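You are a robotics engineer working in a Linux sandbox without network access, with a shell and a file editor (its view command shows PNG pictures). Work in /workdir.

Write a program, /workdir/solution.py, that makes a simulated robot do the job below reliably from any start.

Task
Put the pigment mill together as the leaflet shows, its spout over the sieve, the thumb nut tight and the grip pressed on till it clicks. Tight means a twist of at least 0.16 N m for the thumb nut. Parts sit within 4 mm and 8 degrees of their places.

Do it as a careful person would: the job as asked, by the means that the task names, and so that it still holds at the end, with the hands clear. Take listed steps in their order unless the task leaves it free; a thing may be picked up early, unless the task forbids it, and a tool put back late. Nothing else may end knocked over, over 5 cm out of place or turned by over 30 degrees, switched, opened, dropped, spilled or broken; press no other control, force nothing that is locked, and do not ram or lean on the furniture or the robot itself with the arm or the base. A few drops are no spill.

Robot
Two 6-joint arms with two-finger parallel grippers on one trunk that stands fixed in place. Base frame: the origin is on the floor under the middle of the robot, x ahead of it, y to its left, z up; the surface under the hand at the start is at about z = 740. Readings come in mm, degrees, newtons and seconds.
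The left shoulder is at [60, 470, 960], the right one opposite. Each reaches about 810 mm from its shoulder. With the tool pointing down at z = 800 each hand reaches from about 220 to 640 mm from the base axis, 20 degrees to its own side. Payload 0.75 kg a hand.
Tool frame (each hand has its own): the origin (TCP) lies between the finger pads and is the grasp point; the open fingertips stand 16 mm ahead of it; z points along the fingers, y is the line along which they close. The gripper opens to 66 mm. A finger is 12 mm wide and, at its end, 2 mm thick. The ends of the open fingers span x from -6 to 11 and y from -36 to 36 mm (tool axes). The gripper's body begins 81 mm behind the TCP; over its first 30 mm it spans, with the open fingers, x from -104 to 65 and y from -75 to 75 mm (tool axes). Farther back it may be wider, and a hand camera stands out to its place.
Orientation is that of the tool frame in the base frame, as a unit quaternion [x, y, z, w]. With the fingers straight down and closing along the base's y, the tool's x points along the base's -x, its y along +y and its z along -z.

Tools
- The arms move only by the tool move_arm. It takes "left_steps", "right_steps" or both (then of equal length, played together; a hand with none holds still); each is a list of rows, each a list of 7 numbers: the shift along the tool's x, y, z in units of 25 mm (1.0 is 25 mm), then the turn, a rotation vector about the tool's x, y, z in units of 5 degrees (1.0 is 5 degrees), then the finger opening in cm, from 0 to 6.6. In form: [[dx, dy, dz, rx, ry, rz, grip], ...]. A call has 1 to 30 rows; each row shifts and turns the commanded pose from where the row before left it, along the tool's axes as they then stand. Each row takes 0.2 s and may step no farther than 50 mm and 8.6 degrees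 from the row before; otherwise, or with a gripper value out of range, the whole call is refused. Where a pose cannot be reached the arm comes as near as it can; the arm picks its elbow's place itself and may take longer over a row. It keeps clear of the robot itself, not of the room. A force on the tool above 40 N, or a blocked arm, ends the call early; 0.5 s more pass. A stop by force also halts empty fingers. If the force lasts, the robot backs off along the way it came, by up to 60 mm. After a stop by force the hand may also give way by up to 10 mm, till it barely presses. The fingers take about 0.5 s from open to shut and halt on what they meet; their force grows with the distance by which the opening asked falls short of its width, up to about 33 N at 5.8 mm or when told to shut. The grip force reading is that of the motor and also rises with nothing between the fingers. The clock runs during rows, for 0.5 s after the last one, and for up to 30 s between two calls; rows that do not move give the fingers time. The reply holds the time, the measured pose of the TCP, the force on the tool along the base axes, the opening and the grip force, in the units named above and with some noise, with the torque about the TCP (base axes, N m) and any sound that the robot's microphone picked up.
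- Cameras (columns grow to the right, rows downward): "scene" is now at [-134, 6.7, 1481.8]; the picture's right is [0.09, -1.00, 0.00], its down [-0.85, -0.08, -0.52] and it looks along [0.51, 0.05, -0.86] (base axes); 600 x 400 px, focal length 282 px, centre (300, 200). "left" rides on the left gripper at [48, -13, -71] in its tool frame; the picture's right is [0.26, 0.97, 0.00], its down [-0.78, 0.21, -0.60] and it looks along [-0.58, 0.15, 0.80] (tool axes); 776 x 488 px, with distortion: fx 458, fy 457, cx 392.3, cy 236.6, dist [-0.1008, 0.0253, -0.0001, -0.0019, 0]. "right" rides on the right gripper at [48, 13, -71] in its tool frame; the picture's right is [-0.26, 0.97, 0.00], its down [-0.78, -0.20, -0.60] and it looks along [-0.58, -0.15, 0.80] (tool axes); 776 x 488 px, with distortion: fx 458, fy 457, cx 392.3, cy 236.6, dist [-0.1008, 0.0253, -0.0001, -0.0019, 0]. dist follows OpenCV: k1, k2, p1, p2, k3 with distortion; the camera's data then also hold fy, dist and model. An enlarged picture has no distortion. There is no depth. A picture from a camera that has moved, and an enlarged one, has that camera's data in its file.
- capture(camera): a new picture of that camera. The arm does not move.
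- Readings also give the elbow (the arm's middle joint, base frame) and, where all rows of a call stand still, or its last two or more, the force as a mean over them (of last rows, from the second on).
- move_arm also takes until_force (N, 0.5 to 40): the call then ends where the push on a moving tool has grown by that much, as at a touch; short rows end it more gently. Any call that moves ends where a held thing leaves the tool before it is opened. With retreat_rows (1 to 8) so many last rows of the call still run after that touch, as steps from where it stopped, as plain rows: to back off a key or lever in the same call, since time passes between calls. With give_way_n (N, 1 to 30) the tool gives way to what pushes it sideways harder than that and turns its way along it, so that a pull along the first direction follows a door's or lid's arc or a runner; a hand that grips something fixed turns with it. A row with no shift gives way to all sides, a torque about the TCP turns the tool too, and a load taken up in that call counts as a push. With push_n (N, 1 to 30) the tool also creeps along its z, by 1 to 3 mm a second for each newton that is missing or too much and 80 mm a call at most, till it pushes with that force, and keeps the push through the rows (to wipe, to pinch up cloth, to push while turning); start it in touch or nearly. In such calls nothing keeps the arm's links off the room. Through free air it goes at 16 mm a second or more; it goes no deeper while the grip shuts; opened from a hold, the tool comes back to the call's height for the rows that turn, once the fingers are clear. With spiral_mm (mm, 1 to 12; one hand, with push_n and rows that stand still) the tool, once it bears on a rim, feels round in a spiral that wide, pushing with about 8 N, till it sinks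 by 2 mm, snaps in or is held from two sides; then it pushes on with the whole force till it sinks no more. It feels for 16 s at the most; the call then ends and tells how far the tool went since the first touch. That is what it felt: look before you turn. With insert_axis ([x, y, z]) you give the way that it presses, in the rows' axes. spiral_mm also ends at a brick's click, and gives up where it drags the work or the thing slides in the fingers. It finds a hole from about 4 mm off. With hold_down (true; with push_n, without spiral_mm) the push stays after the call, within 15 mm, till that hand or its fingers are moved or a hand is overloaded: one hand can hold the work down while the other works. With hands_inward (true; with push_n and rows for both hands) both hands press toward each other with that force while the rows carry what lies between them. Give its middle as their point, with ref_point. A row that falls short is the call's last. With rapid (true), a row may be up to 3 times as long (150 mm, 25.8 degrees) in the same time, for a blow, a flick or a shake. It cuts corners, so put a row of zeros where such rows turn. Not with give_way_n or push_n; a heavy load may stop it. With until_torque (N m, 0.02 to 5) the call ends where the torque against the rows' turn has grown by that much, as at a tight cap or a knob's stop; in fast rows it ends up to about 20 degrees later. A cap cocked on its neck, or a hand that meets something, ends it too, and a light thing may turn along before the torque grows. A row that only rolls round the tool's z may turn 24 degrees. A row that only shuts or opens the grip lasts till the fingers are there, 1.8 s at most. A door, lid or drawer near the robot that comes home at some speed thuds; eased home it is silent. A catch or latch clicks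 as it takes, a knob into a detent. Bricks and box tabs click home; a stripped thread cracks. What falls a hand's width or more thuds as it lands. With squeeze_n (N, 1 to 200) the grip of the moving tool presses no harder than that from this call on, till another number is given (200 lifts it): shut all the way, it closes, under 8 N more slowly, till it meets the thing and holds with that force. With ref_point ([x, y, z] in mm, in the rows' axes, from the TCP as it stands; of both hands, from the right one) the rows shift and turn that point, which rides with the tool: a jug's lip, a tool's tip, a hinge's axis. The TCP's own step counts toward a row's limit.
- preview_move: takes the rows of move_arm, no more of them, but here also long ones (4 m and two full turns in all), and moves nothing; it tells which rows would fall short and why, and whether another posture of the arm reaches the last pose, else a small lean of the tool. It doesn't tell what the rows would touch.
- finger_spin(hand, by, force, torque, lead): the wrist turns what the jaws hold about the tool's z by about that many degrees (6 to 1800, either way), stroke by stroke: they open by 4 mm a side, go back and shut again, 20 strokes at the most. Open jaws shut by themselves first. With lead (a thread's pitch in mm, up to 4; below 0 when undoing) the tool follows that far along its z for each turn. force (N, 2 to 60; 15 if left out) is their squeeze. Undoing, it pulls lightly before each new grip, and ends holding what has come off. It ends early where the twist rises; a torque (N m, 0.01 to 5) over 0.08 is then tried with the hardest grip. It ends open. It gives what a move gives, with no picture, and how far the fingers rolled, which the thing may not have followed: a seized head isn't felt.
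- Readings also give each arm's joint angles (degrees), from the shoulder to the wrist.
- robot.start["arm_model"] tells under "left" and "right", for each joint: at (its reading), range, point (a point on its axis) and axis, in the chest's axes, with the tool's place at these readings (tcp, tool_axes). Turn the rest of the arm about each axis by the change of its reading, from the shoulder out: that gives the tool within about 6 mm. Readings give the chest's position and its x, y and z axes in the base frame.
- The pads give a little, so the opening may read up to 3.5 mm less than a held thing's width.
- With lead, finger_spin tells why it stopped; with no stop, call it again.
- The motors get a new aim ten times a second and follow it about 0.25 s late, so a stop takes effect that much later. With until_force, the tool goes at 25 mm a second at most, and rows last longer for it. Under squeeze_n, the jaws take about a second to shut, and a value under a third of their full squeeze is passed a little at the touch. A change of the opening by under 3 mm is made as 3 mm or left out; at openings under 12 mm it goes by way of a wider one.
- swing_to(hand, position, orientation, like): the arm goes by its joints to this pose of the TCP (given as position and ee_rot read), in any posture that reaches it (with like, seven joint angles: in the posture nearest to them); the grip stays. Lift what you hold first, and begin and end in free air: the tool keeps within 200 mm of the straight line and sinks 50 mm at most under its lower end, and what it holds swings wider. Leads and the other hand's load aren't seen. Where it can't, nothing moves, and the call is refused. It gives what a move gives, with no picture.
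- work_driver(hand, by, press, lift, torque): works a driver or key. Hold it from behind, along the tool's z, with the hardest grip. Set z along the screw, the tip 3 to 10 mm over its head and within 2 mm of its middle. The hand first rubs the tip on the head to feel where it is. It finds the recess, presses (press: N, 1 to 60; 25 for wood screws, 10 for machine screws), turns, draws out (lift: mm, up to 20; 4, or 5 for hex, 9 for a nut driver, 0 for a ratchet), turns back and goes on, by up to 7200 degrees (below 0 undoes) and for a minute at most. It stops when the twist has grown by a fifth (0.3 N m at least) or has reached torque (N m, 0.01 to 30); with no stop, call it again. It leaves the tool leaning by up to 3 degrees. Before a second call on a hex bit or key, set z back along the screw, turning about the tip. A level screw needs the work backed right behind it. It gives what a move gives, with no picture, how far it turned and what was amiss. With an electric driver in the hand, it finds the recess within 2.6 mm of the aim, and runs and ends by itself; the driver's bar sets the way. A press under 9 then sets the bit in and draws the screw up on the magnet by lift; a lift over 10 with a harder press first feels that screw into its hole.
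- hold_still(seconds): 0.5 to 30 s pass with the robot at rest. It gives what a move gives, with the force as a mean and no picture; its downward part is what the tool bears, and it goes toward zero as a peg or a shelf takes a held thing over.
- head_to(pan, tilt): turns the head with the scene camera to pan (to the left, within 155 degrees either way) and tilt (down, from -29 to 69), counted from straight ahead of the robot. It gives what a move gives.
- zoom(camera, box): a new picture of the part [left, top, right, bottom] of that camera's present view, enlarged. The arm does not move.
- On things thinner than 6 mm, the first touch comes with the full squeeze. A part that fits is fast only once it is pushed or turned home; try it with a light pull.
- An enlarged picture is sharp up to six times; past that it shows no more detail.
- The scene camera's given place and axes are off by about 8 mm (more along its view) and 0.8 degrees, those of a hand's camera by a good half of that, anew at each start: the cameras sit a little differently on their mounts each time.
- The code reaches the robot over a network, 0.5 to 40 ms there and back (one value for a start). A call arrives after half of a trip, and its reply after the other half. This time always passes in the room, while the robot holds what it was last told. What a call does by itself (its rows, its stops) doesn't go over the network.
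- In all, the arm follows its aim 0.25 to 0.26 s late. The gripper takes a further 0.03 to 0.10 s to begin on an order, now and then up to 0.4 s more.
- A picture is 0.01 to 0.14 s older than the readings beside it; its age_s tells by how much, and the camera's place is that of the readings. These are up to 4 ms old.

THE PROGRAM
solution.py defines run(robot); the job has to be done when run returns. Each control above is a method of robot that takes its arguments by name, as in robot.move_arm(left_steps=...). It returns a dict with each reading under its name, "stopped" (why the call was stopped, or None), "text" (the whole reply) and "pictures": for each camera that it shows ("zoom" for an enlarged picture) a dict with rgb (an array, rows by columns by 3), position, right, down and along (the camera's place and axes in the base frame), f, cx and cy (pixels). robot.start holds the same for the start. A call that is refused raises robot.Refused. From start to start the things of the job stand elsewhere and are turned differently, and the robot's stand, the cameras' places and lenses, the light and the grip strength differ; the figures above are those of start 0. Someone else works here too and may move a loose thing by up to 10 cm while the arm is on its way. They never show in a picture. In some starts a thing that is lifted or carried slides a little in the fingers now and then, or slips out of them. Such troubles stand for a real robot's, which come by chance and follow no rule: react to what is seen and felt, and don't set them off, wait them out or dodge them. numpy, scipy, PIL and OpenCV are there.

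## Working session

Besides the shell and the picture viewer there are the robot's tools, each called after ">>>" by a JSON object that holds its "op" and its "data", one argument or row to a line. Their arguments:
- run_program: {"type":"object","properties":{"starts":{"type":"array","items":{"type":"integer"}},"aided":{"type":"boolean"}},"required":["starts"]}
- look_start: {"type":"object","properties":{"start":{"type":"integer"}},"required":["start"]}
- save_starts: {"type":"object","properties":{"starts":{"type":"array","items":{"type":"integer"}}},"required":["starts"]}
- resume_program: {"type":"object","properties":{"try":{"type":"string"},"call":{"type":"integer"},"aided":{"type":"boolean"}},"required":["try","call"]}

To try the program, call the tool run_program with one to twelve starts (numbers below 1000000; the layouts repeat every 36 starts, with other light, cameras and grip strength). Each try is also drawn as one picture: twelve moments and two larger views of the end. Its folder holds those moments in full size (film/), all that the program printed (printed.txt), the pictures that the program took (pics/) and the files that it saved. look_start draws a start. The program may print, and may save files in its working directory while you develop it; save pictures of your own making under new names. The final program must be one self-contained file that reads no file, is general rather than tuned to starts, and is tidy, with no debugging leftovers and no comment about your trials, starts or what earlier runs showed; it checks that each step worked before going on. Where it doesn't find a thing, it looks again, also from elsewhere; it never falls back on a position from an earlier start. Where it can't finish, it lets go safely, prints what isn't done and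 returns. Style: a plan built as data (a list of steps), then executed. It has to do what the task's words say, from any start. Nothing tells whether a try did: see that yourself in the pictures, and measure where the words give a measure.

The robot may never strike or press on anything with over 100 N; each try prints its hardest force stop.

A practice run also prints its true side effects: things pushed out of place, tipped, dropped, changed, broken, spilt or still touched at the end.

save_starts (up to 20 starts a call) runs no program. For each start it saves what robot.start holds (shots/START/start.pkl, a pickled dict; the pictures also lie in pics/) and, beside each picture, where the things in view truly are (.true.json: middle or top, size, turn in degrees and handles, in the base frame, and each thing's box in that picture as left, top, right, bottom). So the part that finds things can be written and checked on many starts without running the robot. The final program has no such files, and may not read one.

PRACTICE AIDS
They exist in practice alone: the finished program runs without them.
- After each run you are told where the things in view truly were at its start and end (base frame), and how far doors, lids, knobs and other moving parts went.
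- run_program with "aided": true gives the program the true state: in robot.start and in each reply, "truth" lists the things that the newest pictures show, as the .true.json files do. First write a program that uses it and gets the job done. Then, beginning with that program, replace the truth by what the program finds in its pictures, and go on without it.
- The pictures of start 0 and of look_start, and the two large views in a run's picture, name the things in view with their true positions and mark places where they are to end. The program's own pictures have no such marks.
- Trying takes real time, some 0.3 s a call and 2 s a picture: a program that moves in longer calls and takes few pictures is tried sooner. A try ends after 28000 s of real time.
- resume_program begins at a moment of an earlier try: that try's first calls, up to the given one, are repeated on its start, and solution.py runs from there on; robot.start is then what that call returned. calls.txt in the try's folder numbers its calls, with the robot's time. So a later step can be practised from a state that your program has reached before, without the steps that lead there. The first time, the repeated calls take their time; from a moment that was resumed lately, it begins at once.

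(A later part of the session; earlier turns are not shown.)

```bash
cd /workdir; grep -v "#[0-9]* \(measure\|hand\|spot\)" runs/020_start18/log.txt | cut -c1-220 | tail -80; wc -l src/*.py dev/*.py
```

```text
[523 760s 219]  stroke [0.06, -0.37, 0.1] [-0.28 -0.07 -0.97  0.44 -0.01 -0.17]
[527 770s 242]  stroke [0.21, -0.19, 0.12] [-0.24  0.44 -1.48  0.32 -0.05  0.13]
[531 781s 265]  stroke [0.17, -0.32, 0.13] [-0.14 -0.18 -0.61  0.54  0.12 -0.04]
[535 787s 274] nut at 5.197041074281856 true [  0.   0. 170.] yaw 62 tilt 0 | mine [  0.39  -0.08 170.75] yaw -137.0 tilt 0.2
[536 788s 275]   settle [ 0.36  0.27 -0.16 -0.42 -0.09  0.02]
[538 793s 287]  stroke [0.07, -0.29, 0.14] [-0.1   0.63 -0.35  0.15  0.15 -0.2 ]
[542 803s 311]  stroke [0.11, -0.37, 0.15] [-0.17 -0.14 -0.65  0.22  0.23 -0.04]
[546 813s 332]  stroke [0.09, -0.4, 0.09] [-0.15 -1.26 -0.55  0.28  0.02  0.01]
[550 823s 355]  stroke [0.07, -0.39, 0.09] [-0.33 -2.2   0.21  0.01 -0.24 -0.15]
[554 828s 363] nut at 3.4701255531267634 true [  0.   0. 169.] yaw -11 tilt 0 | mine [  0.46   0.37 169.02] yaw -134.1 tilt 0.3
[555 830s 365]   settle [-0.13  1.39 -3.51 -0.06  0.15  0.06]
[557 834s 380]  stroke [0.17, -0.04, 0.14] [-0.76 -1.25  3.04  0.04 -0.02  0.45]
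[561 844s 398]  stroke [0.05, -0.36, 0.11] [-0.9  -1.82  1.1   0.29  0.04 -0.17]
[565 854s 423]  stroke [0.11, -0.28, 0.1] [-1.12 -1.74  0.28 -0.09 -0.32  0.19]
[569 864s 444]  stroke [0.14, -0.33, 0.05] [-0.84 -2.29  1.67  0.09 -0.01 -0.04]
[573 869s 453] nut at 2.095997817160537 true [  0.   0. 167.] yaw -82 tilt 0 | mine [  0.28   0.11 167.65] yaw -136.8 tilt 0.3
[574 870s 454]   settle [ 0.18  1.74 -0.02  0.3   0.01  0.21]
[576 875s 467]  stroke [0.07, -0.4, 0.11] [-0.72 -0.34 -0.26  0.49  0.03  0.41]
[580 885s 489]  stroke [0.12, -0.26, 0.1] [-1.29 -0.93  0.8   0.01 -0.23  0.38]
[584 894s 511]  stroke [0.13, -0.41, 0.09] [-0.99 -1.4   0.87  0.05  0.11  0.23]
[588 900s 520] nut at 0.8210257211036378 true [  0.   0. 166.] yaw -46 tilt 0 | mine [  0.48   0.26 166.37] yaw -135.9 tilt 0.2
[589 901s 521]   settle [-0.98  0.13 -1.43  0.31  0.17 -0.27]
[591 906s 536]  stroke [0.03, -0.33, 0.11] [-1.21 -1.15  1.09  0.21  0.02  0.46]
[595 911s 546] nut at 0.6016812169187915 true [  0.   0. 166.] yaw -154 tilt 0 | mine [  0.39   0.09 166.15] yaw -133.7 tilt 0.2
[596 912s 547]   settle [ 0.32  0.02  1.28 -0.1  -0.02 -0.04]
[599 925s 594]  stroke [0.1, -0.44, 0.14] [-0.77  0.68 -1.73  0.5   0.07  0.09]
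[603 930s 604] nut at 0.2197946942285398 true [  0.   0. 166.] yaw 99 tilt 0 | mine [  0.44   0.02 165.77] yaw -136.6 tilt 0.3
[604 932s 605]   settle [-0.03  0.35  0.24  0.    0.19 -0.29]
[606 942s 637] REPLY move_arm stopped in row 22 (left hand): the torque grew by the amount asked; the commanded pose is now the measured one ['stopped in row 22 (left hand): the torque grew by the amount asked; the comma
[606 942s 637]  stroke [-0.09, 0.21, -0.31] [-5.03 -0.73 -0.29 -0.16 -0.   49.11]
[611 947s 643] nut at 0.0870489500172198 true [  0.   0. 165.] yaw 41 tilt 0 | mine [  0.39   0.1  165.64] yaw -137.5 tilt 0.2
[612 948s 645]   settle [-0.22 -1.39 -2.96  0.22  0.04 -0.11]
[614 952s 657] REPLY move_arm stopped in row 12 (left hand): the torque grew by the amount asked; the commanded pose is now the measured one ['stopped in row 12 (left hand): the torque grew by the amount asked; the comma
[614 952s 657]  stroke [-0.15, -0.08, -0.44] [-9.   -3.04  3.08  0.17  0.06 81.45]
[619 956s 665] nut at 0.08902466829158584 true [  0.   0. 165.] yaw 37 tilt 0 | mine [  0.44   0.07 165.64] yaw -140.8 tilt 0.2
[620 958s 667] CHECKPOINT tight 620
[632 970s 681] found grip 0.8 [ 395.22 -159.87  764.24] 85.0
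[632 970s 682] route grip 5.49 [(np.float64(0.21), 'right'), (np.float64(1.28), 'left')] [array([ 411.28, -140.46,  761.84]), array([396.38, -53.39, 765.6 ]), array([524.29, 123.29, 895.16])]
[632 970s 682]  grasp right z [ 0.02  0.03 -1.  ] -> [ 0.11 -0.07 -0.99] q [45.02 37.95 91.53 -4.91 48.78 -4.35] [ 57.46  49.41  68.37 -13.91  62.    92.8 ]
[634 977s 688]    true [ 202. -133.   13.] yaw 60 tilt 86 | mine [ 202.54 -131.68   12.56] yaw 52.4 tilt 85.3
[636 978s 690]    true [ 202. -133.   13.] yaw 60 tilt 86 | mine [ 202.8  -131.82   13.06] yaw 52.3 tilt 85.3
[637 980s 692]   settle [ 0.75 -0.28 -0.21 -0.1  -0.08 -0.34]
[638 982s 695] width 20.5
[643 991s 709]   settle [ 1.39 -0.24  0.35 -0.1   0.14  0.02]
[646 996s 717] route grip 1.3 [(np.float64(1.3), 'left')] [array([397.44, -53.32, 765.6 ]), array([524.29, 123.29, 895.16])]
[646 996s 717]  grasp left z [ 0.53 -0.3  -0.79] -> [ 0.   -0.79 -0.61] q [ 64.06  49.34  77.5  -45.38  29.94  70.52] [21.48 37.55 77.4  59.95 59.52 81.46]
[651 1010s 729]    true [  79. -148.   13.] yaw -6 tilt 86 | mine [  78.24 -147.31   12.93] yaw -30.6 tilt 85.3
[653 1012s 732]    true [  79. -148.   13.] yaw -6 tilt 86 | mine [  78.27 -147.77   13.16] yaw -30.6 tilt 85.1
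[654 1014s 734]   settle [ 0.86 -1.32 -0.6   0.02 -0.23  0.2 ]
[655 1015s 735]   settle [ 0.28 -1.13  0.42 -0.03 -0.17  0.17]
[656 1016s 736] width 20.5
[660 1028s 754] watch 2.76 hidden 0.08 sight [ 0.89  0.39 -0.24] dist 210.0
[662 1035s 765] CHECKPOINT above 662
[664 1035s 768]  align [ -0.32   1.91 -10.11  -0.31  -0.17  -0.  ] surprise [ 0.09 -1.98  0.3   0.21 -0.3  -0.87] true [-78.  -2. 207.] yaw 171 tilt 1 | mine [-77.29  -0.73 207.55] yaw 104.0 tilt 0.6
[665 1038s 771]   settle [ 0.14 -0.45  0.34 -0.07 -0.14 -0.31]
[667 1038s 774]  align [ 0.04 -0.53  0.54 -0.31 -0.03 -0.  ] surprise [-0.07  0.04 -0.19  0.1  -0.04  0.01] true [-80.  -3. 197.] yaw 171 tilt 1 | mine [-79.78  -1.28 196.89] yaw 104.4 tilt 0.5
[668 1040s 778]   lower 19.8 [-0.57  0.36  1.44 -0.27  0.12  0.25]
[669 1042s 781]   lower 16.7 [-0.05  0.24 -0.23 -0.06  0.18 -0.05]
[670 1043s 786]   lower -2.5 [-0.15 -0.15  3.82 -0.44 -0.02  0.37]
[671 1048s 799]   stirred [ 0.08 -0.11  3.9  -0.33 -0.02 -0.07]
[672 1049s 802]   lower -2.5 [ 0.27 -0.2   3.61 -0.65  0.06  0.23]
[672 1049s 802] h 1.1121457093510116 (array([ 5.2, -0.9,  5.4]), array([-0.01,  0.04, -0.1 ]), 20.5)
[674 1049s 805] off [ 0.14 -0.44  1.21 -0.57  0.04 -0.  ] true [-79.  -3. 169.] yaw 172 tilt 0 | mine [-79.15  -1.07 169.44] yaw 104.7 tilt 0.4
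[674 1049s 805] CHECKPOINT on 674
[675 1052s 813] push 4 (array([ 7.9, -3.9, -1.6]), array([-0.11,  0.02, -0.06]), 20.5) [-0.44  0.18  1.49  0.07  0.06  0.12] 0 {'name': 'mill stand', 'centre': [525.0, 0.0, 835.0], 'size': [190.0, 110.0, 167.0], 'yaw': -
[677 1052s 815] off [-0.26  0.2   1.35 -0.04  0.01 -0.  ] true [-80.  -3. 169.] yaw 172 tilt 1 | mine [-79.64  -1.63 169.63] yaw 104.9 tilt 0.3 true [-18.  -2. 149.] yaw 1 tilt 0 | mine [-17.31  -0.96 149.07] yaw 0.3 til
[678 1053s 820] push 8 (array([ 1.6, -0.6,  7.3]), array([-0.05, -0.1 ,  0.04]), 20.5) [-0.09 -0.03  1.16 -0.08  0.16  0.35] 0 {'name': 'mill stand', 'centre': [525.0, 0.0, 835.0], 'size': [190.0, 110.0, 167.0], 'yaw': -
[680 1053s 822] off [-0.85 -0.15  1.31  0.05  0.12  0.  ] true [-80.  -3. 169.] yaw 172 tilt 0 | mine [-79.31  -1.68 169.42] yaw 105.3 tilt 0.1 true [-18.  -2. 149.] yaw 1 tilt 0 | mine [-17.32  -0.95 149.05] yaw -0.1 ti
[681 1055s 827] REPLY move_arm None ['heard: snap']
[681 1055s 827] push 12 (array([-4.4,  3.2, 14.7]), array([-0.12,  0.01,  0.07]), 20.5) [-0.5  -0.11  0.28 -0.39  0.34  0.08] 0 {'name': 'mill stand', 'centre': [525.0, 0.0, 835.0], 'size': [190.0, 110.0, 167.0], 'yaw': 
[683 1055s 829] off [-0.03 -0.23  0.11 -0.42  0.39 -0.  ] true [-80.  -3. 168.] yaw 173 tilt 0 | mine [-79.36  -1.21 168.38] yaw 105.3 tilt 0.3 true [-18.  -2. 149.] yaw 1 tilt 0 | mine [-17.3   -0.94 149.04] yaw 0.3 til
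[684 1057s 834] push 16 (array([ 5.7, -5.9, 10.4]), array([-0.24, -0.13, -0.01]), 20.4) [-0.32 -0.12  0.37 -0.32  0.56  1.1 ] 0 {'name': 'mill stand', 'centre': [525.0, 0.0, 835.0], 'size': [190.0, 110.0, 167.0], 'yaw': 
[686 1057s 836] off [-0.01 -0.21  0.11 -0.53  0.45 -0.  ] true [-80.  -3. 168.] yaw 174 tilt 0 | mine [-79.5   -1.24 168.36] yaw 106.4 tilt 0.4 true [-18.  -2. 149.] yaw 1 tilt 0 | mine [-17.37  -0.99 149.03] yaw 0.3 til
[687 1059s 841] push 20 (array([11. , -6. , 15.7]), array([-0.07, -0.04, -0.15]), 20.4) [ 0.07  0.05  0.04 -0.21  0.28  0.76] 0 {'name': 'mill stand', 'centre': [525.0, 0.0, 835.0], 'size': [190.0, 110.0, 167.0], 'yaw': 
[689 1059s 843] off [-0.03 -0.21  0.12 -0.44  0.34 -0.  ] true [-80.  -3. 168.] yaw 175 tilt 0 | mine [-79.43  -1.31 168.34] yaw 107.2 tilt 0.3 true [-18.  -2. 149.] yaw 1 tilt 0 | mine [-17.33  -0.96 149.03] yaw 0.4 til
[690 1061s 849] push 24 (array([13.8, -5.9, 17.7]), array([-0.17,  0.09, -0.19]), 20.4) [-0.89  0.86 -2.17 -0.26  0.6   0.83] 0 {'name': 'mill stand', 'centre': [525.0, 0.0, 835.0], 'size': [190.0, 110.0, 167.0], 'yaw': 
[692 1061s 851] off [-0.03 -0.19  0.11 -0.48  0.43 -0.  ] true [-80.  -3. 168.] yaw 178 tilt 0 | mine [-79.44  -1.37 168.35] yaw 108.0 tilt 0.3 true [-18.  -2. 149.] yaw 1 tilt 0 | mine [-17.32  -0.98 149.02] yaw 0.4 til
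[693 1063s 856] push 28 (array([12.3, -6.1, 13.8]), array([-0.23, -0.22,  0.06]), 17.9) [ -1.75   8.96 -19.02   1.03   1.56   1.55] 0 {'name': 'mill stand', 'centre': [524.0, 0.0, 835.0], 'size': [190.0, 110.0, 167.0], '
[695 1063s 858] off [ -1.98   9.   -18.81   1.86   2.17   0.01] true [-80.  -3. 168.] yaw -176 tilt 0 | mine [-87.59  -1.24 148.89] yaw 109.8 tilt 2.5 true [-18.  -2. 149.] yaw 2 tilt 0 | mine [-17.2   -0.18 148.85] yaw 
[702 1071s 879] off [ -2.55   8.45 -19.87   0.6    0.81   0.01] true [-80.  -4. 168.] yaw -176 tilt 0 | mine [-87.55  -3.38 148.24] yaw 111.4 tilt 0.8
   250 src/a_geometry.py
   213 src/b_vision.py
   218 src/c_shapes.py
   284 src/d_arm.py
   264 src/e_plan.py
    92 src/f_find.py
   373 src/g_job.py
    58 dev/base.py
     8 dev/build.py
    12 dev/crop.py
    81 dev/ds.py
    26 dev/dyn.py
     6 dev/dyn2.py
     6 dev/e1.py
    21 dev/e2.py
     9 dev/ed.py
    76 dev/hooks.py
   123 dev/lib.py
    11 dev/m.py
    14 dev/mont.py
     8 dev/off.py
    34 dev/pan_bundle.py
    77 dev/parts_bundle.py
    22 dev/r.py
    48 dev/replay.py
    10 dev/show.py
    33 dev/stand_bundle.py
    15 dev/t.py
  2392 total
```

```bash
cd /workdir; cat src/a_geometry.py src/b_vision.py
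```

```text
import itertools

import cv2
import numpy as np
from scipy.optimize import least_squares
from scipy.sparse.csgraph import dijkstra
from scipy.spatial import ConvexHull
from scipy.spatial.transform import Rotation

# ----------------------------------------------------------------------------
# Poses: 4 x 4 matrices, lengths in mm, angles in degrees
# ----------------------------------------------------------------------------

UP = np.array([0.0, 0.0, 1.0])
norm = np.linalg.norm
inv = np.linalg.inv


def unit(v):
    return np.asarray(v, float) / max(norm(v), 1e-12)


def wrap(angle, period=360.0):
    return (angle + period / 2) % period - period / 2


def pose(p=(0, 0, 0), R=None):
    T = np.eye(4)
    T[:3, 3] = p
    if R is not None:
        T[:3, :3] = R
    return T


def shift(x=0.0, y=0.0, z=0.0):
    return pose((x, y, z))


def turn(vector):
    """Pure rotation by a rotation vector."""
    return pose(R=cv2.Rodrigues(np.radians(np.asarray(vector, float)))[0])


def rx(angle):
    return turn((angle, 0, 0))


def ry(angle):
    return turn((0, angle, 0))


def rz(angle):
    return turn((0, 0, angle))


def rotvec(R):
    return Rotation.from_matrix(R[:3, :3]).as_rotvec(degrees=True)


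def apply(T, points):
    return np.asarray(points, float) @ T[:3, :3].T + T[:3, 3]


def nudge(T, step):
    """T shifted by step[:3] and turned about its own origin by step[3:], in outer axes."""
    return pose(T[:3, 3] + step[:3], turn(step[3:])[:3, :3] @ T[:3, :3])


def gap(A, B):
    """The step that nudges A into B."""
    return np.r_[B[:3, 3] - A[:3, 3], rotvec(B[:3, :3] @ A[:3, :3].T)]


def lifted(T, height):
    return shift(z=height) @ T


def heading(v):
    return np.degrees(np.arctan2(v[1], v[0]))


def angle_between(a, b):
    return np.degrees(np.arccos(np.clip(unit(a) @ unit(b), -1, 1)))


def lean(T):
    return angle_between(T[:3, 2], UP)


def turn_onto(a, b):
    """The smallest rotation that takes direction a to direction b."""
    return turn(unit(np.cross(a, b)) * angle_between(a, b))


def twist(T):
    """A pose's turn about its z axis, once that is set upright."""
    return heading((turn_onto(T[:3, 2], UP) @ T)[:3, 0])


def polygon(radius, sides, phase=0.0):
    a = np.radians(phase) + np.arange(sides) * 2 * np.pi / sides
    return radius * np.c_[np.cos(a), np.sin(a)]


def rectangle(x0, x1, y0, y1):
    return np.array([[x0, y0], [x1, y0], [x1, y1], [x0, y1]], float)


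def square(side):
    return rectangle(-side / 2, side / 2, -side / 2, side / 2)


def at_height(outline, z):
    return np.c_[outline, np.full(len(outline), float(z))]


def half_spaces(points):
    planes = ConvexHull(points).equations
    return planes[np.unique(planes.round(4) + 0.0, axis=0, return_index=True)[1]]


class Shape:
    """A rigid thing: its visible edges and the convex pieces (less a hollow) that make it up."""

    SPACING = 0.6

    def __init__(self):
        self.points = np.zeros((0, 3))
        self.tangents = np.zeros((0, 3))
        self.weights = np.zeros(0)
        self.cones = []
        self.solids = []
        self.corners = np.zeros((0, 3))

    def _add(self, points, tangents, weight):
        self.points = np.vstack([self.points, points])
        self.tangents = np.vstack([self.tangents, tangents])
        self.weights = np.r_[self.weights, np.full(len(points), float(weight))]
        return self

    def line(self, a, b, weight=1.0):
        a, b = np.array(a, float), np.array(b, float)
        n = max(1, round(norm(b - a) / self.SPACING))
        t = (np.arange(n)[:, None] + 0.5) / n
        return self._add(a + t * (b - a), np.tile(unit(b - a), (n, 1)), weight)

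    def loop(self, corners, weight=1.0):
        for a, b in zip(corners, np.roll(corners, -1, axis=0)):
            self.line(a, b, weight)
        return self

    def circle(self, radius, z, centre=(0, 0), weight=1.0):
        ring = polygon(1.0, max(12, round(2 * np.pi * radius / self.SPACING)))
        return self._add(at_height(ring * radius + centre, z), at_height(ring[:, ::-1] * (-1, 1), 0), weight)

    def solid(self, corners, hollow=None):
        corners = np.asarray(corners, float)
        middle = (corners.min(0) + corners.max(0)) / 2
        self.solids.append((half_spaces(corners), None if hollow is None else half_spaces(hollow),
                            middle, norm(corners - middle, axis=1).max()))
        self.corners = np.vstack([self.corners, corners])
        return self

    def block(self, outline, z0, z1, hollow=None):
        return self.solid(np.vstack([at_height(outline, z0), at_height(outline, z1)]), hollow)

    def prism(self, outline, z0, z1, top=1.0, foot=1.0, sides=1.0, hollow=None):
        """An upright prism; top, foot and sides weigh its edges."""
        if top:
            self.loop(at_height(outline, z1), top)
        if foot:
            self.loop(at_height(outline, z0), foot)
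        for corner in outline if sides else ():
            self.line((*corner, z0), (*corner, z1), sides)
        return self.block(outline, z0, z1, hollow)

    def lathe(self, profile, rims, centre=(0, 0), hollow=None, weight=1.0):
        """A turned piece from (radius, z) pairs going up; rims weighs the circle at each pair."""
        for (radius, z), rim in zip(profile, rims):
            if rim:
                self.circle(radius, z, centre, rim)
        for (r0, z0), (r1, z1) in zip(profile, profile[1:]):
            if z1 > z0:
                if weight:
                    self.cones.append((np.array(centre, float), r0, z0, r1, z1, weight))
                self.solid(np.vstack([at_height(polygon(r0, 20) + centre, z0),
                                      at_height(polygon(r1, 20) + centre, z1)]), hollow)
        return self

    def edges(self, eye):
        """Edge points, tangents and weights for an eye given in the shape's own frame."""
        points, tangents, weights = [self.points], [self.tangents], [self.weights]
        for centre, r0, z0, r1, z1, weight in self.cones:
            out = eye[:2] - centre
            cosine = (r0 + (r1 - r0) / (z1 - z0) * (eye[2] - z0)) / max(norm(out), 1e-6)
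            if abs(cosine) >= 1:
                continue
            n = max(1, round((z1 - z0) / self.SPACING))
            t = (np.arange(n)[:, None] + 0.5) / n
            for side in (-1, 1):
                a = np.arctan2(out[1], out[0]) + side * np.arccos(cosine)
                d = np.array([np.cos(a), np.sin(a)])
                low, high = np.r_[centre + r0 * d, z0], np.r_[centre + r1 * d, z1]
                points.append(low + t * (high - low))
                tangents.append(np.tile(unit(high - low), (n, 1)))
                weights.append(np.full(n, weight))
        return np.vstack(points), np.vstack(tangents), np.concatenate(weights)

    def hides(self, eye, points, slack=0.35):
        """Which sight lines from the eye to the points pass through the shape (own frame)."""
        rays = points - eye
        length = norm(rays, axis=1)
        rays = rays / length[:, None]
        hidden = np.zeros(len(points), bool)

        def span(planes, d, grow):
            height = planes[:, :3] @ eye + planes[:, 3] - grow
            rate = d @ planes[:, :3].T
            rate[np.abs(rate) < 1e-9] = 1e-9
            t = -height / rate
            return np.where(rate < 0, t, -np.inf).max(1), np.where(rate > 0, t, np.inf).min(1)

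        for planes, hollow, middle, radius in self.solids:
            along = rays @ (middle - eye)
            near = np.flatnonzero(~hidden & (norm(middle - eye) ** 2 - along ** 2 < radius ** 2))
            if len(near):
                enter, leave = span(planes, rays[near], -slack)
                leave = np.minimum(leave, length[near])
                hit = (leave > enter) & (enter > 0)
                if hollow is not None:
                    first, last = span(hollow, rays[near], abs(slack))
                    hit &= (first > enter) | (last < leave)
                hidden[near] = hit
        return hidden

    def clearance(self, points):
        """A lower bound of each point's distance from the shape, below zero inside (own frame)."""
        least = np.full(len(points), np.inf)
        for planes, hollow, _, _ in self.solids:
            distance = (points @ planes[:, :3].T + planes[:, 3]).max(1)
            if hollow is not None:
                distance = np.maximum(distance, -(points @ hollow[:, :3].T + hollow[:, 3]).max(1))
            least = np.minimum(least, distance)
        return least


def bore(outline, z0, z1):
    return np.vstack([at_height(outline, z0), at_height(outline, z1)])


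# ----------------------------------------------------------------------------
# Seeing: shapes are fitted to the edges in pictures
# ----------------------------------------------------------------------------


class Frame:
    """A pose relative to a parent frame, with the shape that stands there."""

    def __init__(self, T, parent=None, shape=None):
        self.T, self.parent, self.shape = T.copy(), parent, shape

    @property
    def world(self):
        return self.T if self.parent is None else self.parent.world @ self.T

    def chain(self):
        return [self] + ([] if self.parent is None else self.parent.chain())


class View:
    """A picture, with the frame of the camera that took it."""

    BINS = 8

    def __init__(self, picture, frame):
        self.frame = frame
        self.rgb = np.asarray(picture["rgb"])[..., :3]
        self.size = np.array(self.rgb.shape[1::-1])
        self.f = np.array([picture["f"], picture.get("fy", picture["f"])], float)
        self.centre = np.array([picture["cx"], picture["cy"]], float) - 0.5
        self.dist = np.array(picture["dist"], float) if picture.get("dist") is not None else np.zeros(5)
        self.log = np.log(cv2.GaussianBlur(self.rgb.astype(np.float32), (0, 0), 0.7) + 25)
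        self.tones = self.log @ np.float32([[0.33, 1.3, 0.6], [0.34, -1.3, 0.6], [0.33, 0, -1.2]])
        self.maps = {}

    def pixels(self, points):
        """Pixel places of points in the world; far outside for those behind the camera."""
        p = apply(inv(self.frame.world), points)
        x, y = np.moveaxis(p[..., :2] / np.maximum(p[..., 2:], 1e-3), -1, 0)
        k1, k2, p1, p2, _ = self.dist
        r2 = np.minimum(x * x + y * y, 1.5)
        gain = 1 + k1 * r2 + k2 * r2 * r2
        return np.stack([x * gain + 2 * p1 * x * y + p2 * (r2 + 2 * x * x),
                         y * gain + p1 * (r2 + 2 * y * y) + 2 * p2 * x * y], -1) * self.f + self.centre

    def ray(self, pixel):
        camera = np.array([[self.f[0], 0, self.centre[0]], [0, self.f[1], self.centre[1]], [0, 0, 1]])
        xy = cv2.undistortPoints(np.array(pixel, float).reshape(1, 1, 2), camera, self.dist).ravel()
        return unit(self.frame.world[:3, :3] @ np.r_[xy, 1])

    def inside(self, pixels, border=3):
        return ((pixels > border) & (pixels < self.size - 1 - border)).all(-1)

    def sample(self, image, pixels):
        flat = np.float32(pixels).reshape(len(pixels), -1, 2)
        values = cv2.remap(image, flat, None, cv2.INTER_LINEAR, borderMode=cv2.BORDER_REPLICATE)
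        return values.reshape(pixels.shape[:-1] + image.shape[2:])

    def edge_maps(self, step):
        """Edge strength (0 to 1) in each direction, at one value for every step pixels."""
        if step not in self.maps:
            tones = cv2.GaussianBlur(self.tones, (0, 0), 0.6 if step <= 2 else 1.0)
            gx, gy = (cv2.Sobel(tones, cv2.CV_32F, *d, ksize=3) / 8 for d in ((1, 0), (0, 1)))
            xx, yy, xy = (gx * gx).sum(2), (gy * gy).sum(2), (gx * gy).sum(2)
            floor = (0.022 if step <= 2 else 0.017) ** 2
            maps = []
            for a in np.arange(self.BINS) * np.pi / self.BINS:
                across = xx * np.cos(a) ** 2 + yy * np.sin(a) ** 2 + xy * np.sin(2 * a)
                strength = np.float32(np.maximum(4 * across - 3 * (xx + yy), 0) / (xx + yy + floor))
                if step > 2:
                    strength = cv2.dilate(strength, np.ones((3, 3), np.uint8) if step <= 4 else np.ones((5, 5), np.uint8))
                strength = cv2.GaussianBlur(strength, (0, 0), 0.4 * step)
                maps.append(np.ascontiguousarray(strength[::step, ::step]))
            self.maps[step] = maps
        return self.maps[step]


def visible_from(eye, points, things, own=None):
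    """Which points no thing hides; things other than own may ask for a margin."""
    clear = np.ones(len(points), bool)
    for thing in things:
        back = inv(thing.world)
        slack = 0.35 if thing is own else getattr(thing.shape, "slack", 0.35)
        clear[clear] = ~thing.shape.hides(apply(back, eye), apply(back, points[clear]), slack)
    return clear


def outline(view, body, others=(), spacing=5.0, most=400, border=3):
    """The body's visible edge samples: own points, pixels, normals in the picture, weights."""
    T = body.world
    own, tangents, weights = body.shape.edges(apply(inv(T), view.frame.world[:3, 3]))
    points = apply(T, own)
    pixels = view.pixels(points)
    run = view.pixels(points + tangents @ T[:3, :3].T * Shape.SPACING) - pixels
    length = norm(run, axis=1) * view.inside(pixels, border)
    walked = np.floor(np.cumsum(length) / max(spacing, length.sum() / (1.5 * most)))
    keep = np.flatnonzero(np.diff(walked, prepend=0) > 0)
    keep = keep[visible_from(view.frame.world[:3, 3], points[keep], [body] + [o for o in others if o is not body], body)]
    return own[keep], pixels[keep], run[keep][:, ::-1] * (1, -1) / length[keep, None], weights[keep]


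def edge_peaks(view, pixels, normals, reach):
    """Along each normal: the offsets and the strengths (0 to 1) of the edges found."""
    offsets = np.arange(-reach - 2, reach + 2.1, 0.5)
    sideways = normals[:, ::-1] * (1, -1)
    grid = (pixels[:, None, None] + normals[:, None, None] * offsets[:, None, None]
            + sideways[:, None, None] * np.array([-2.0, -0.7, 0.7, 2.0])[:, None])
    tones = view.sample(view.tones, grid)
    profile = tones.mean(2)
    slope = norm(profile[:, 3:] - profile[:, :-3], axis=2) / 1.5
    skew = norm(tones[:, :, 3] - tones[:, :, 0], axis=2)[:, 2:-3] / 4
    left, middle, right = slope[:, :-2], slope[:, 1:-1], slope[:, 2:]
    peak = (middle > left) & (middle >= right)
    between = 0.25 * (left - right) / np.minimum(left - 2 * middle + right, -1e-9)
    strength = peak * middle ** 2 / (middle ** 2 + 0.022 ** 2 + 5 * skew ** 2)
    best = np.argsort(-strength, axis=1)[:, :max(2, min(6, int(reach)))]
    places = offsets[2:-3] + 0.25 + np.clip(between, -0.25, 0.25)
    return np.take_along_axis(places, best, 1), np.take_along_axis(strength, best, 1)


def fit(pairs, spreads, things=(), reaches=(8, 4, 2), spacing=5.0, most=400):
    """Adjusts frames so that each (view, body) pair's edges match the picture.

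    spreads tells for each frame how far it may be off: (mm, degrees), or six values.
    Returns each pair's share of matched edges and its count of samples."""
    loose, expected, size = list(spreads), [frame.T for frame in spreads], 6 * len(spreads)
    stiffness = np.concatenate([np.repeat(s, 6 // len(s)) for s in spreads.values()] + [[]]) ** -2.0
    scores = []
    for reach in reaches:
        terms = []
        for view, body in pairs:
            own, pixels, normals, weights = outline(view, body, things, spacing, most)
            if len(own) < 4:
                terms.append(None)
                continue
            points = apply(body.world, own)
            slope = np.stack([((view.pixels(points + 0.01 * d) - pixels) * normals).sum(1) for d in np.eye(3)], 1) * 100
            J = np.zeros((len(own), size))
            for i, frame in enumerate(loose):
                sign = (frame in body.chain()) - (frame in view.frame.chain())
                axes = np.eye(3) if frame.parent is None else frame.parent.world[:3, :3]
                lever = np.radians(np.cross(points - frame.world[:3, 3], slope))
                J[:, 6 * i:6 * i + 6] = sign * np.c_[slope @ axes, lever @ axes]
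            terms.append((J, weights, *edge_peaks(view, pixels, normals, reach)))
        drift = np.concatenate([gap(T, frame.T) for T, frame in zip(expected, loose)] + [[]])
        step = np.zeros(size)
        for width in np.geomspace(0.6 * reach, max(0.2 * reach, 0.55), 7):
            H, g, scores = np.diag(stiffness), -stiffness * drift, []
            for term in terms:
                if term is None:
                    scores.append((0.0, 0))
                    continue
                J, weights, places, strength = term
                miss = places - (J @ step)[:, None]
                pull = strength ** 2 * np.exp(-0.5 * (miss / width) ** 2)
                trust = weights[:, None] * pull / (pull.sum(1, keepdims=True) + 0.15) / (1.0 + width ** 2)
                H = H + J.T @ (J * trust.sum(1)[:, None])
                g = g + J.T @ (trust * places).sum(1)
                match = (strength * np.exp(-0.5 * (miss / 1.0) ** 2)).max(1)
                scores.append((float(match @ weights / weights.sum()), len(J)))
            step = np.linalg.solve(H, g)
        for i, frame in enumerate(loose):
            frame.T = nudge(frame.T, step[6 * i:6 * i + 6])
    return scores


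def slide(view, pixels, normals, weights, reach, step):
    """Slides an outline over the picture: the edge scores for all shifts within reach pixels."""
    maps, n = view.edge_maps(step), int(np.ceil(reach / step))
    height, width = maps[0].shape
    total = np.zeros((2 * n + 1, 2 * n + 1), np.float32)
    bins = np.round(np.arctan2(normals[:, 1], normals[:, 0]) / np.pi * View.BINS).astype(int) % View.BINS
    for (x, y), b, w in zip((np.round(pixels / step).astype(int) - n).tolist(), bins.tolist(), weights.tolist()):
        x0, y0, x1, y1 = max(x, 0), max(y, 0), min(x + 2 * n + 1, width), min(y + 2 * n + 1, height)
        if x1 > x0 and y1 > y0:
            total[y0 - y:y1 - y, x0 - x:x1 - x] += w * maps[b][y0:y1, x0:x1]
    return total / max(weights.sum(), 1e-6)


def best_shifts(scores, step, count):
    """The highest local peaks of slide's result, as (score, shift in pixels)."""
    rows, columns = np.nonzero(scores >= cv2.dilate(scores, np.ones((5, 5), np.uint8)))
    order = np.argsort(-scores[rows, columns])[:count]
    return [(float(scores[rows[i], columns[i]]), (np.array([columns[i], rows[i]]) - len(scores) // 2) * step)
            for i in order]


def matches(view, body, things, reach, step=4, count=1):
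    """Where a body's outline fits best within reach pixels: (score, its middle pixel, shift) for each place."""
    _, pixels, normals, weights = outline(view, body, things, most=250, border=-reach / 2)
    if len(pixels) < 12:
        return []
    scores = slide(view, pixels, normals, weights, reach, step)
    return [(score, pixels.mean(0), offset) for score, offset in best_shifts(scores, step, count)]


def swing_camera(view, frame, middle, offset):
    """Turns a frame about the camera so that what was expected at a pixel lies at its offset place."""
    eye = pose(view.frame.world[:3, 3])
    frame.T = eye @ turn_onto(view.ray(middle + offset), view.ray(middle)) @ inv(eye) @ frame.T


def level_point(view, pixel, height):
    """The point at this height that a pixel shows."""
    eye, ray = view.frame.world[:3, 3], view.ray(pixel)
    return eye + ray * (height - eye[2]) / min(ray[2], -0.05)


def camera_pose(picture):
    R = np.c_[picture["right"], picture["down"], picture["along"]]
    return pose(picture["position"], Rotation.from_matrix(R).as_matrix())
```

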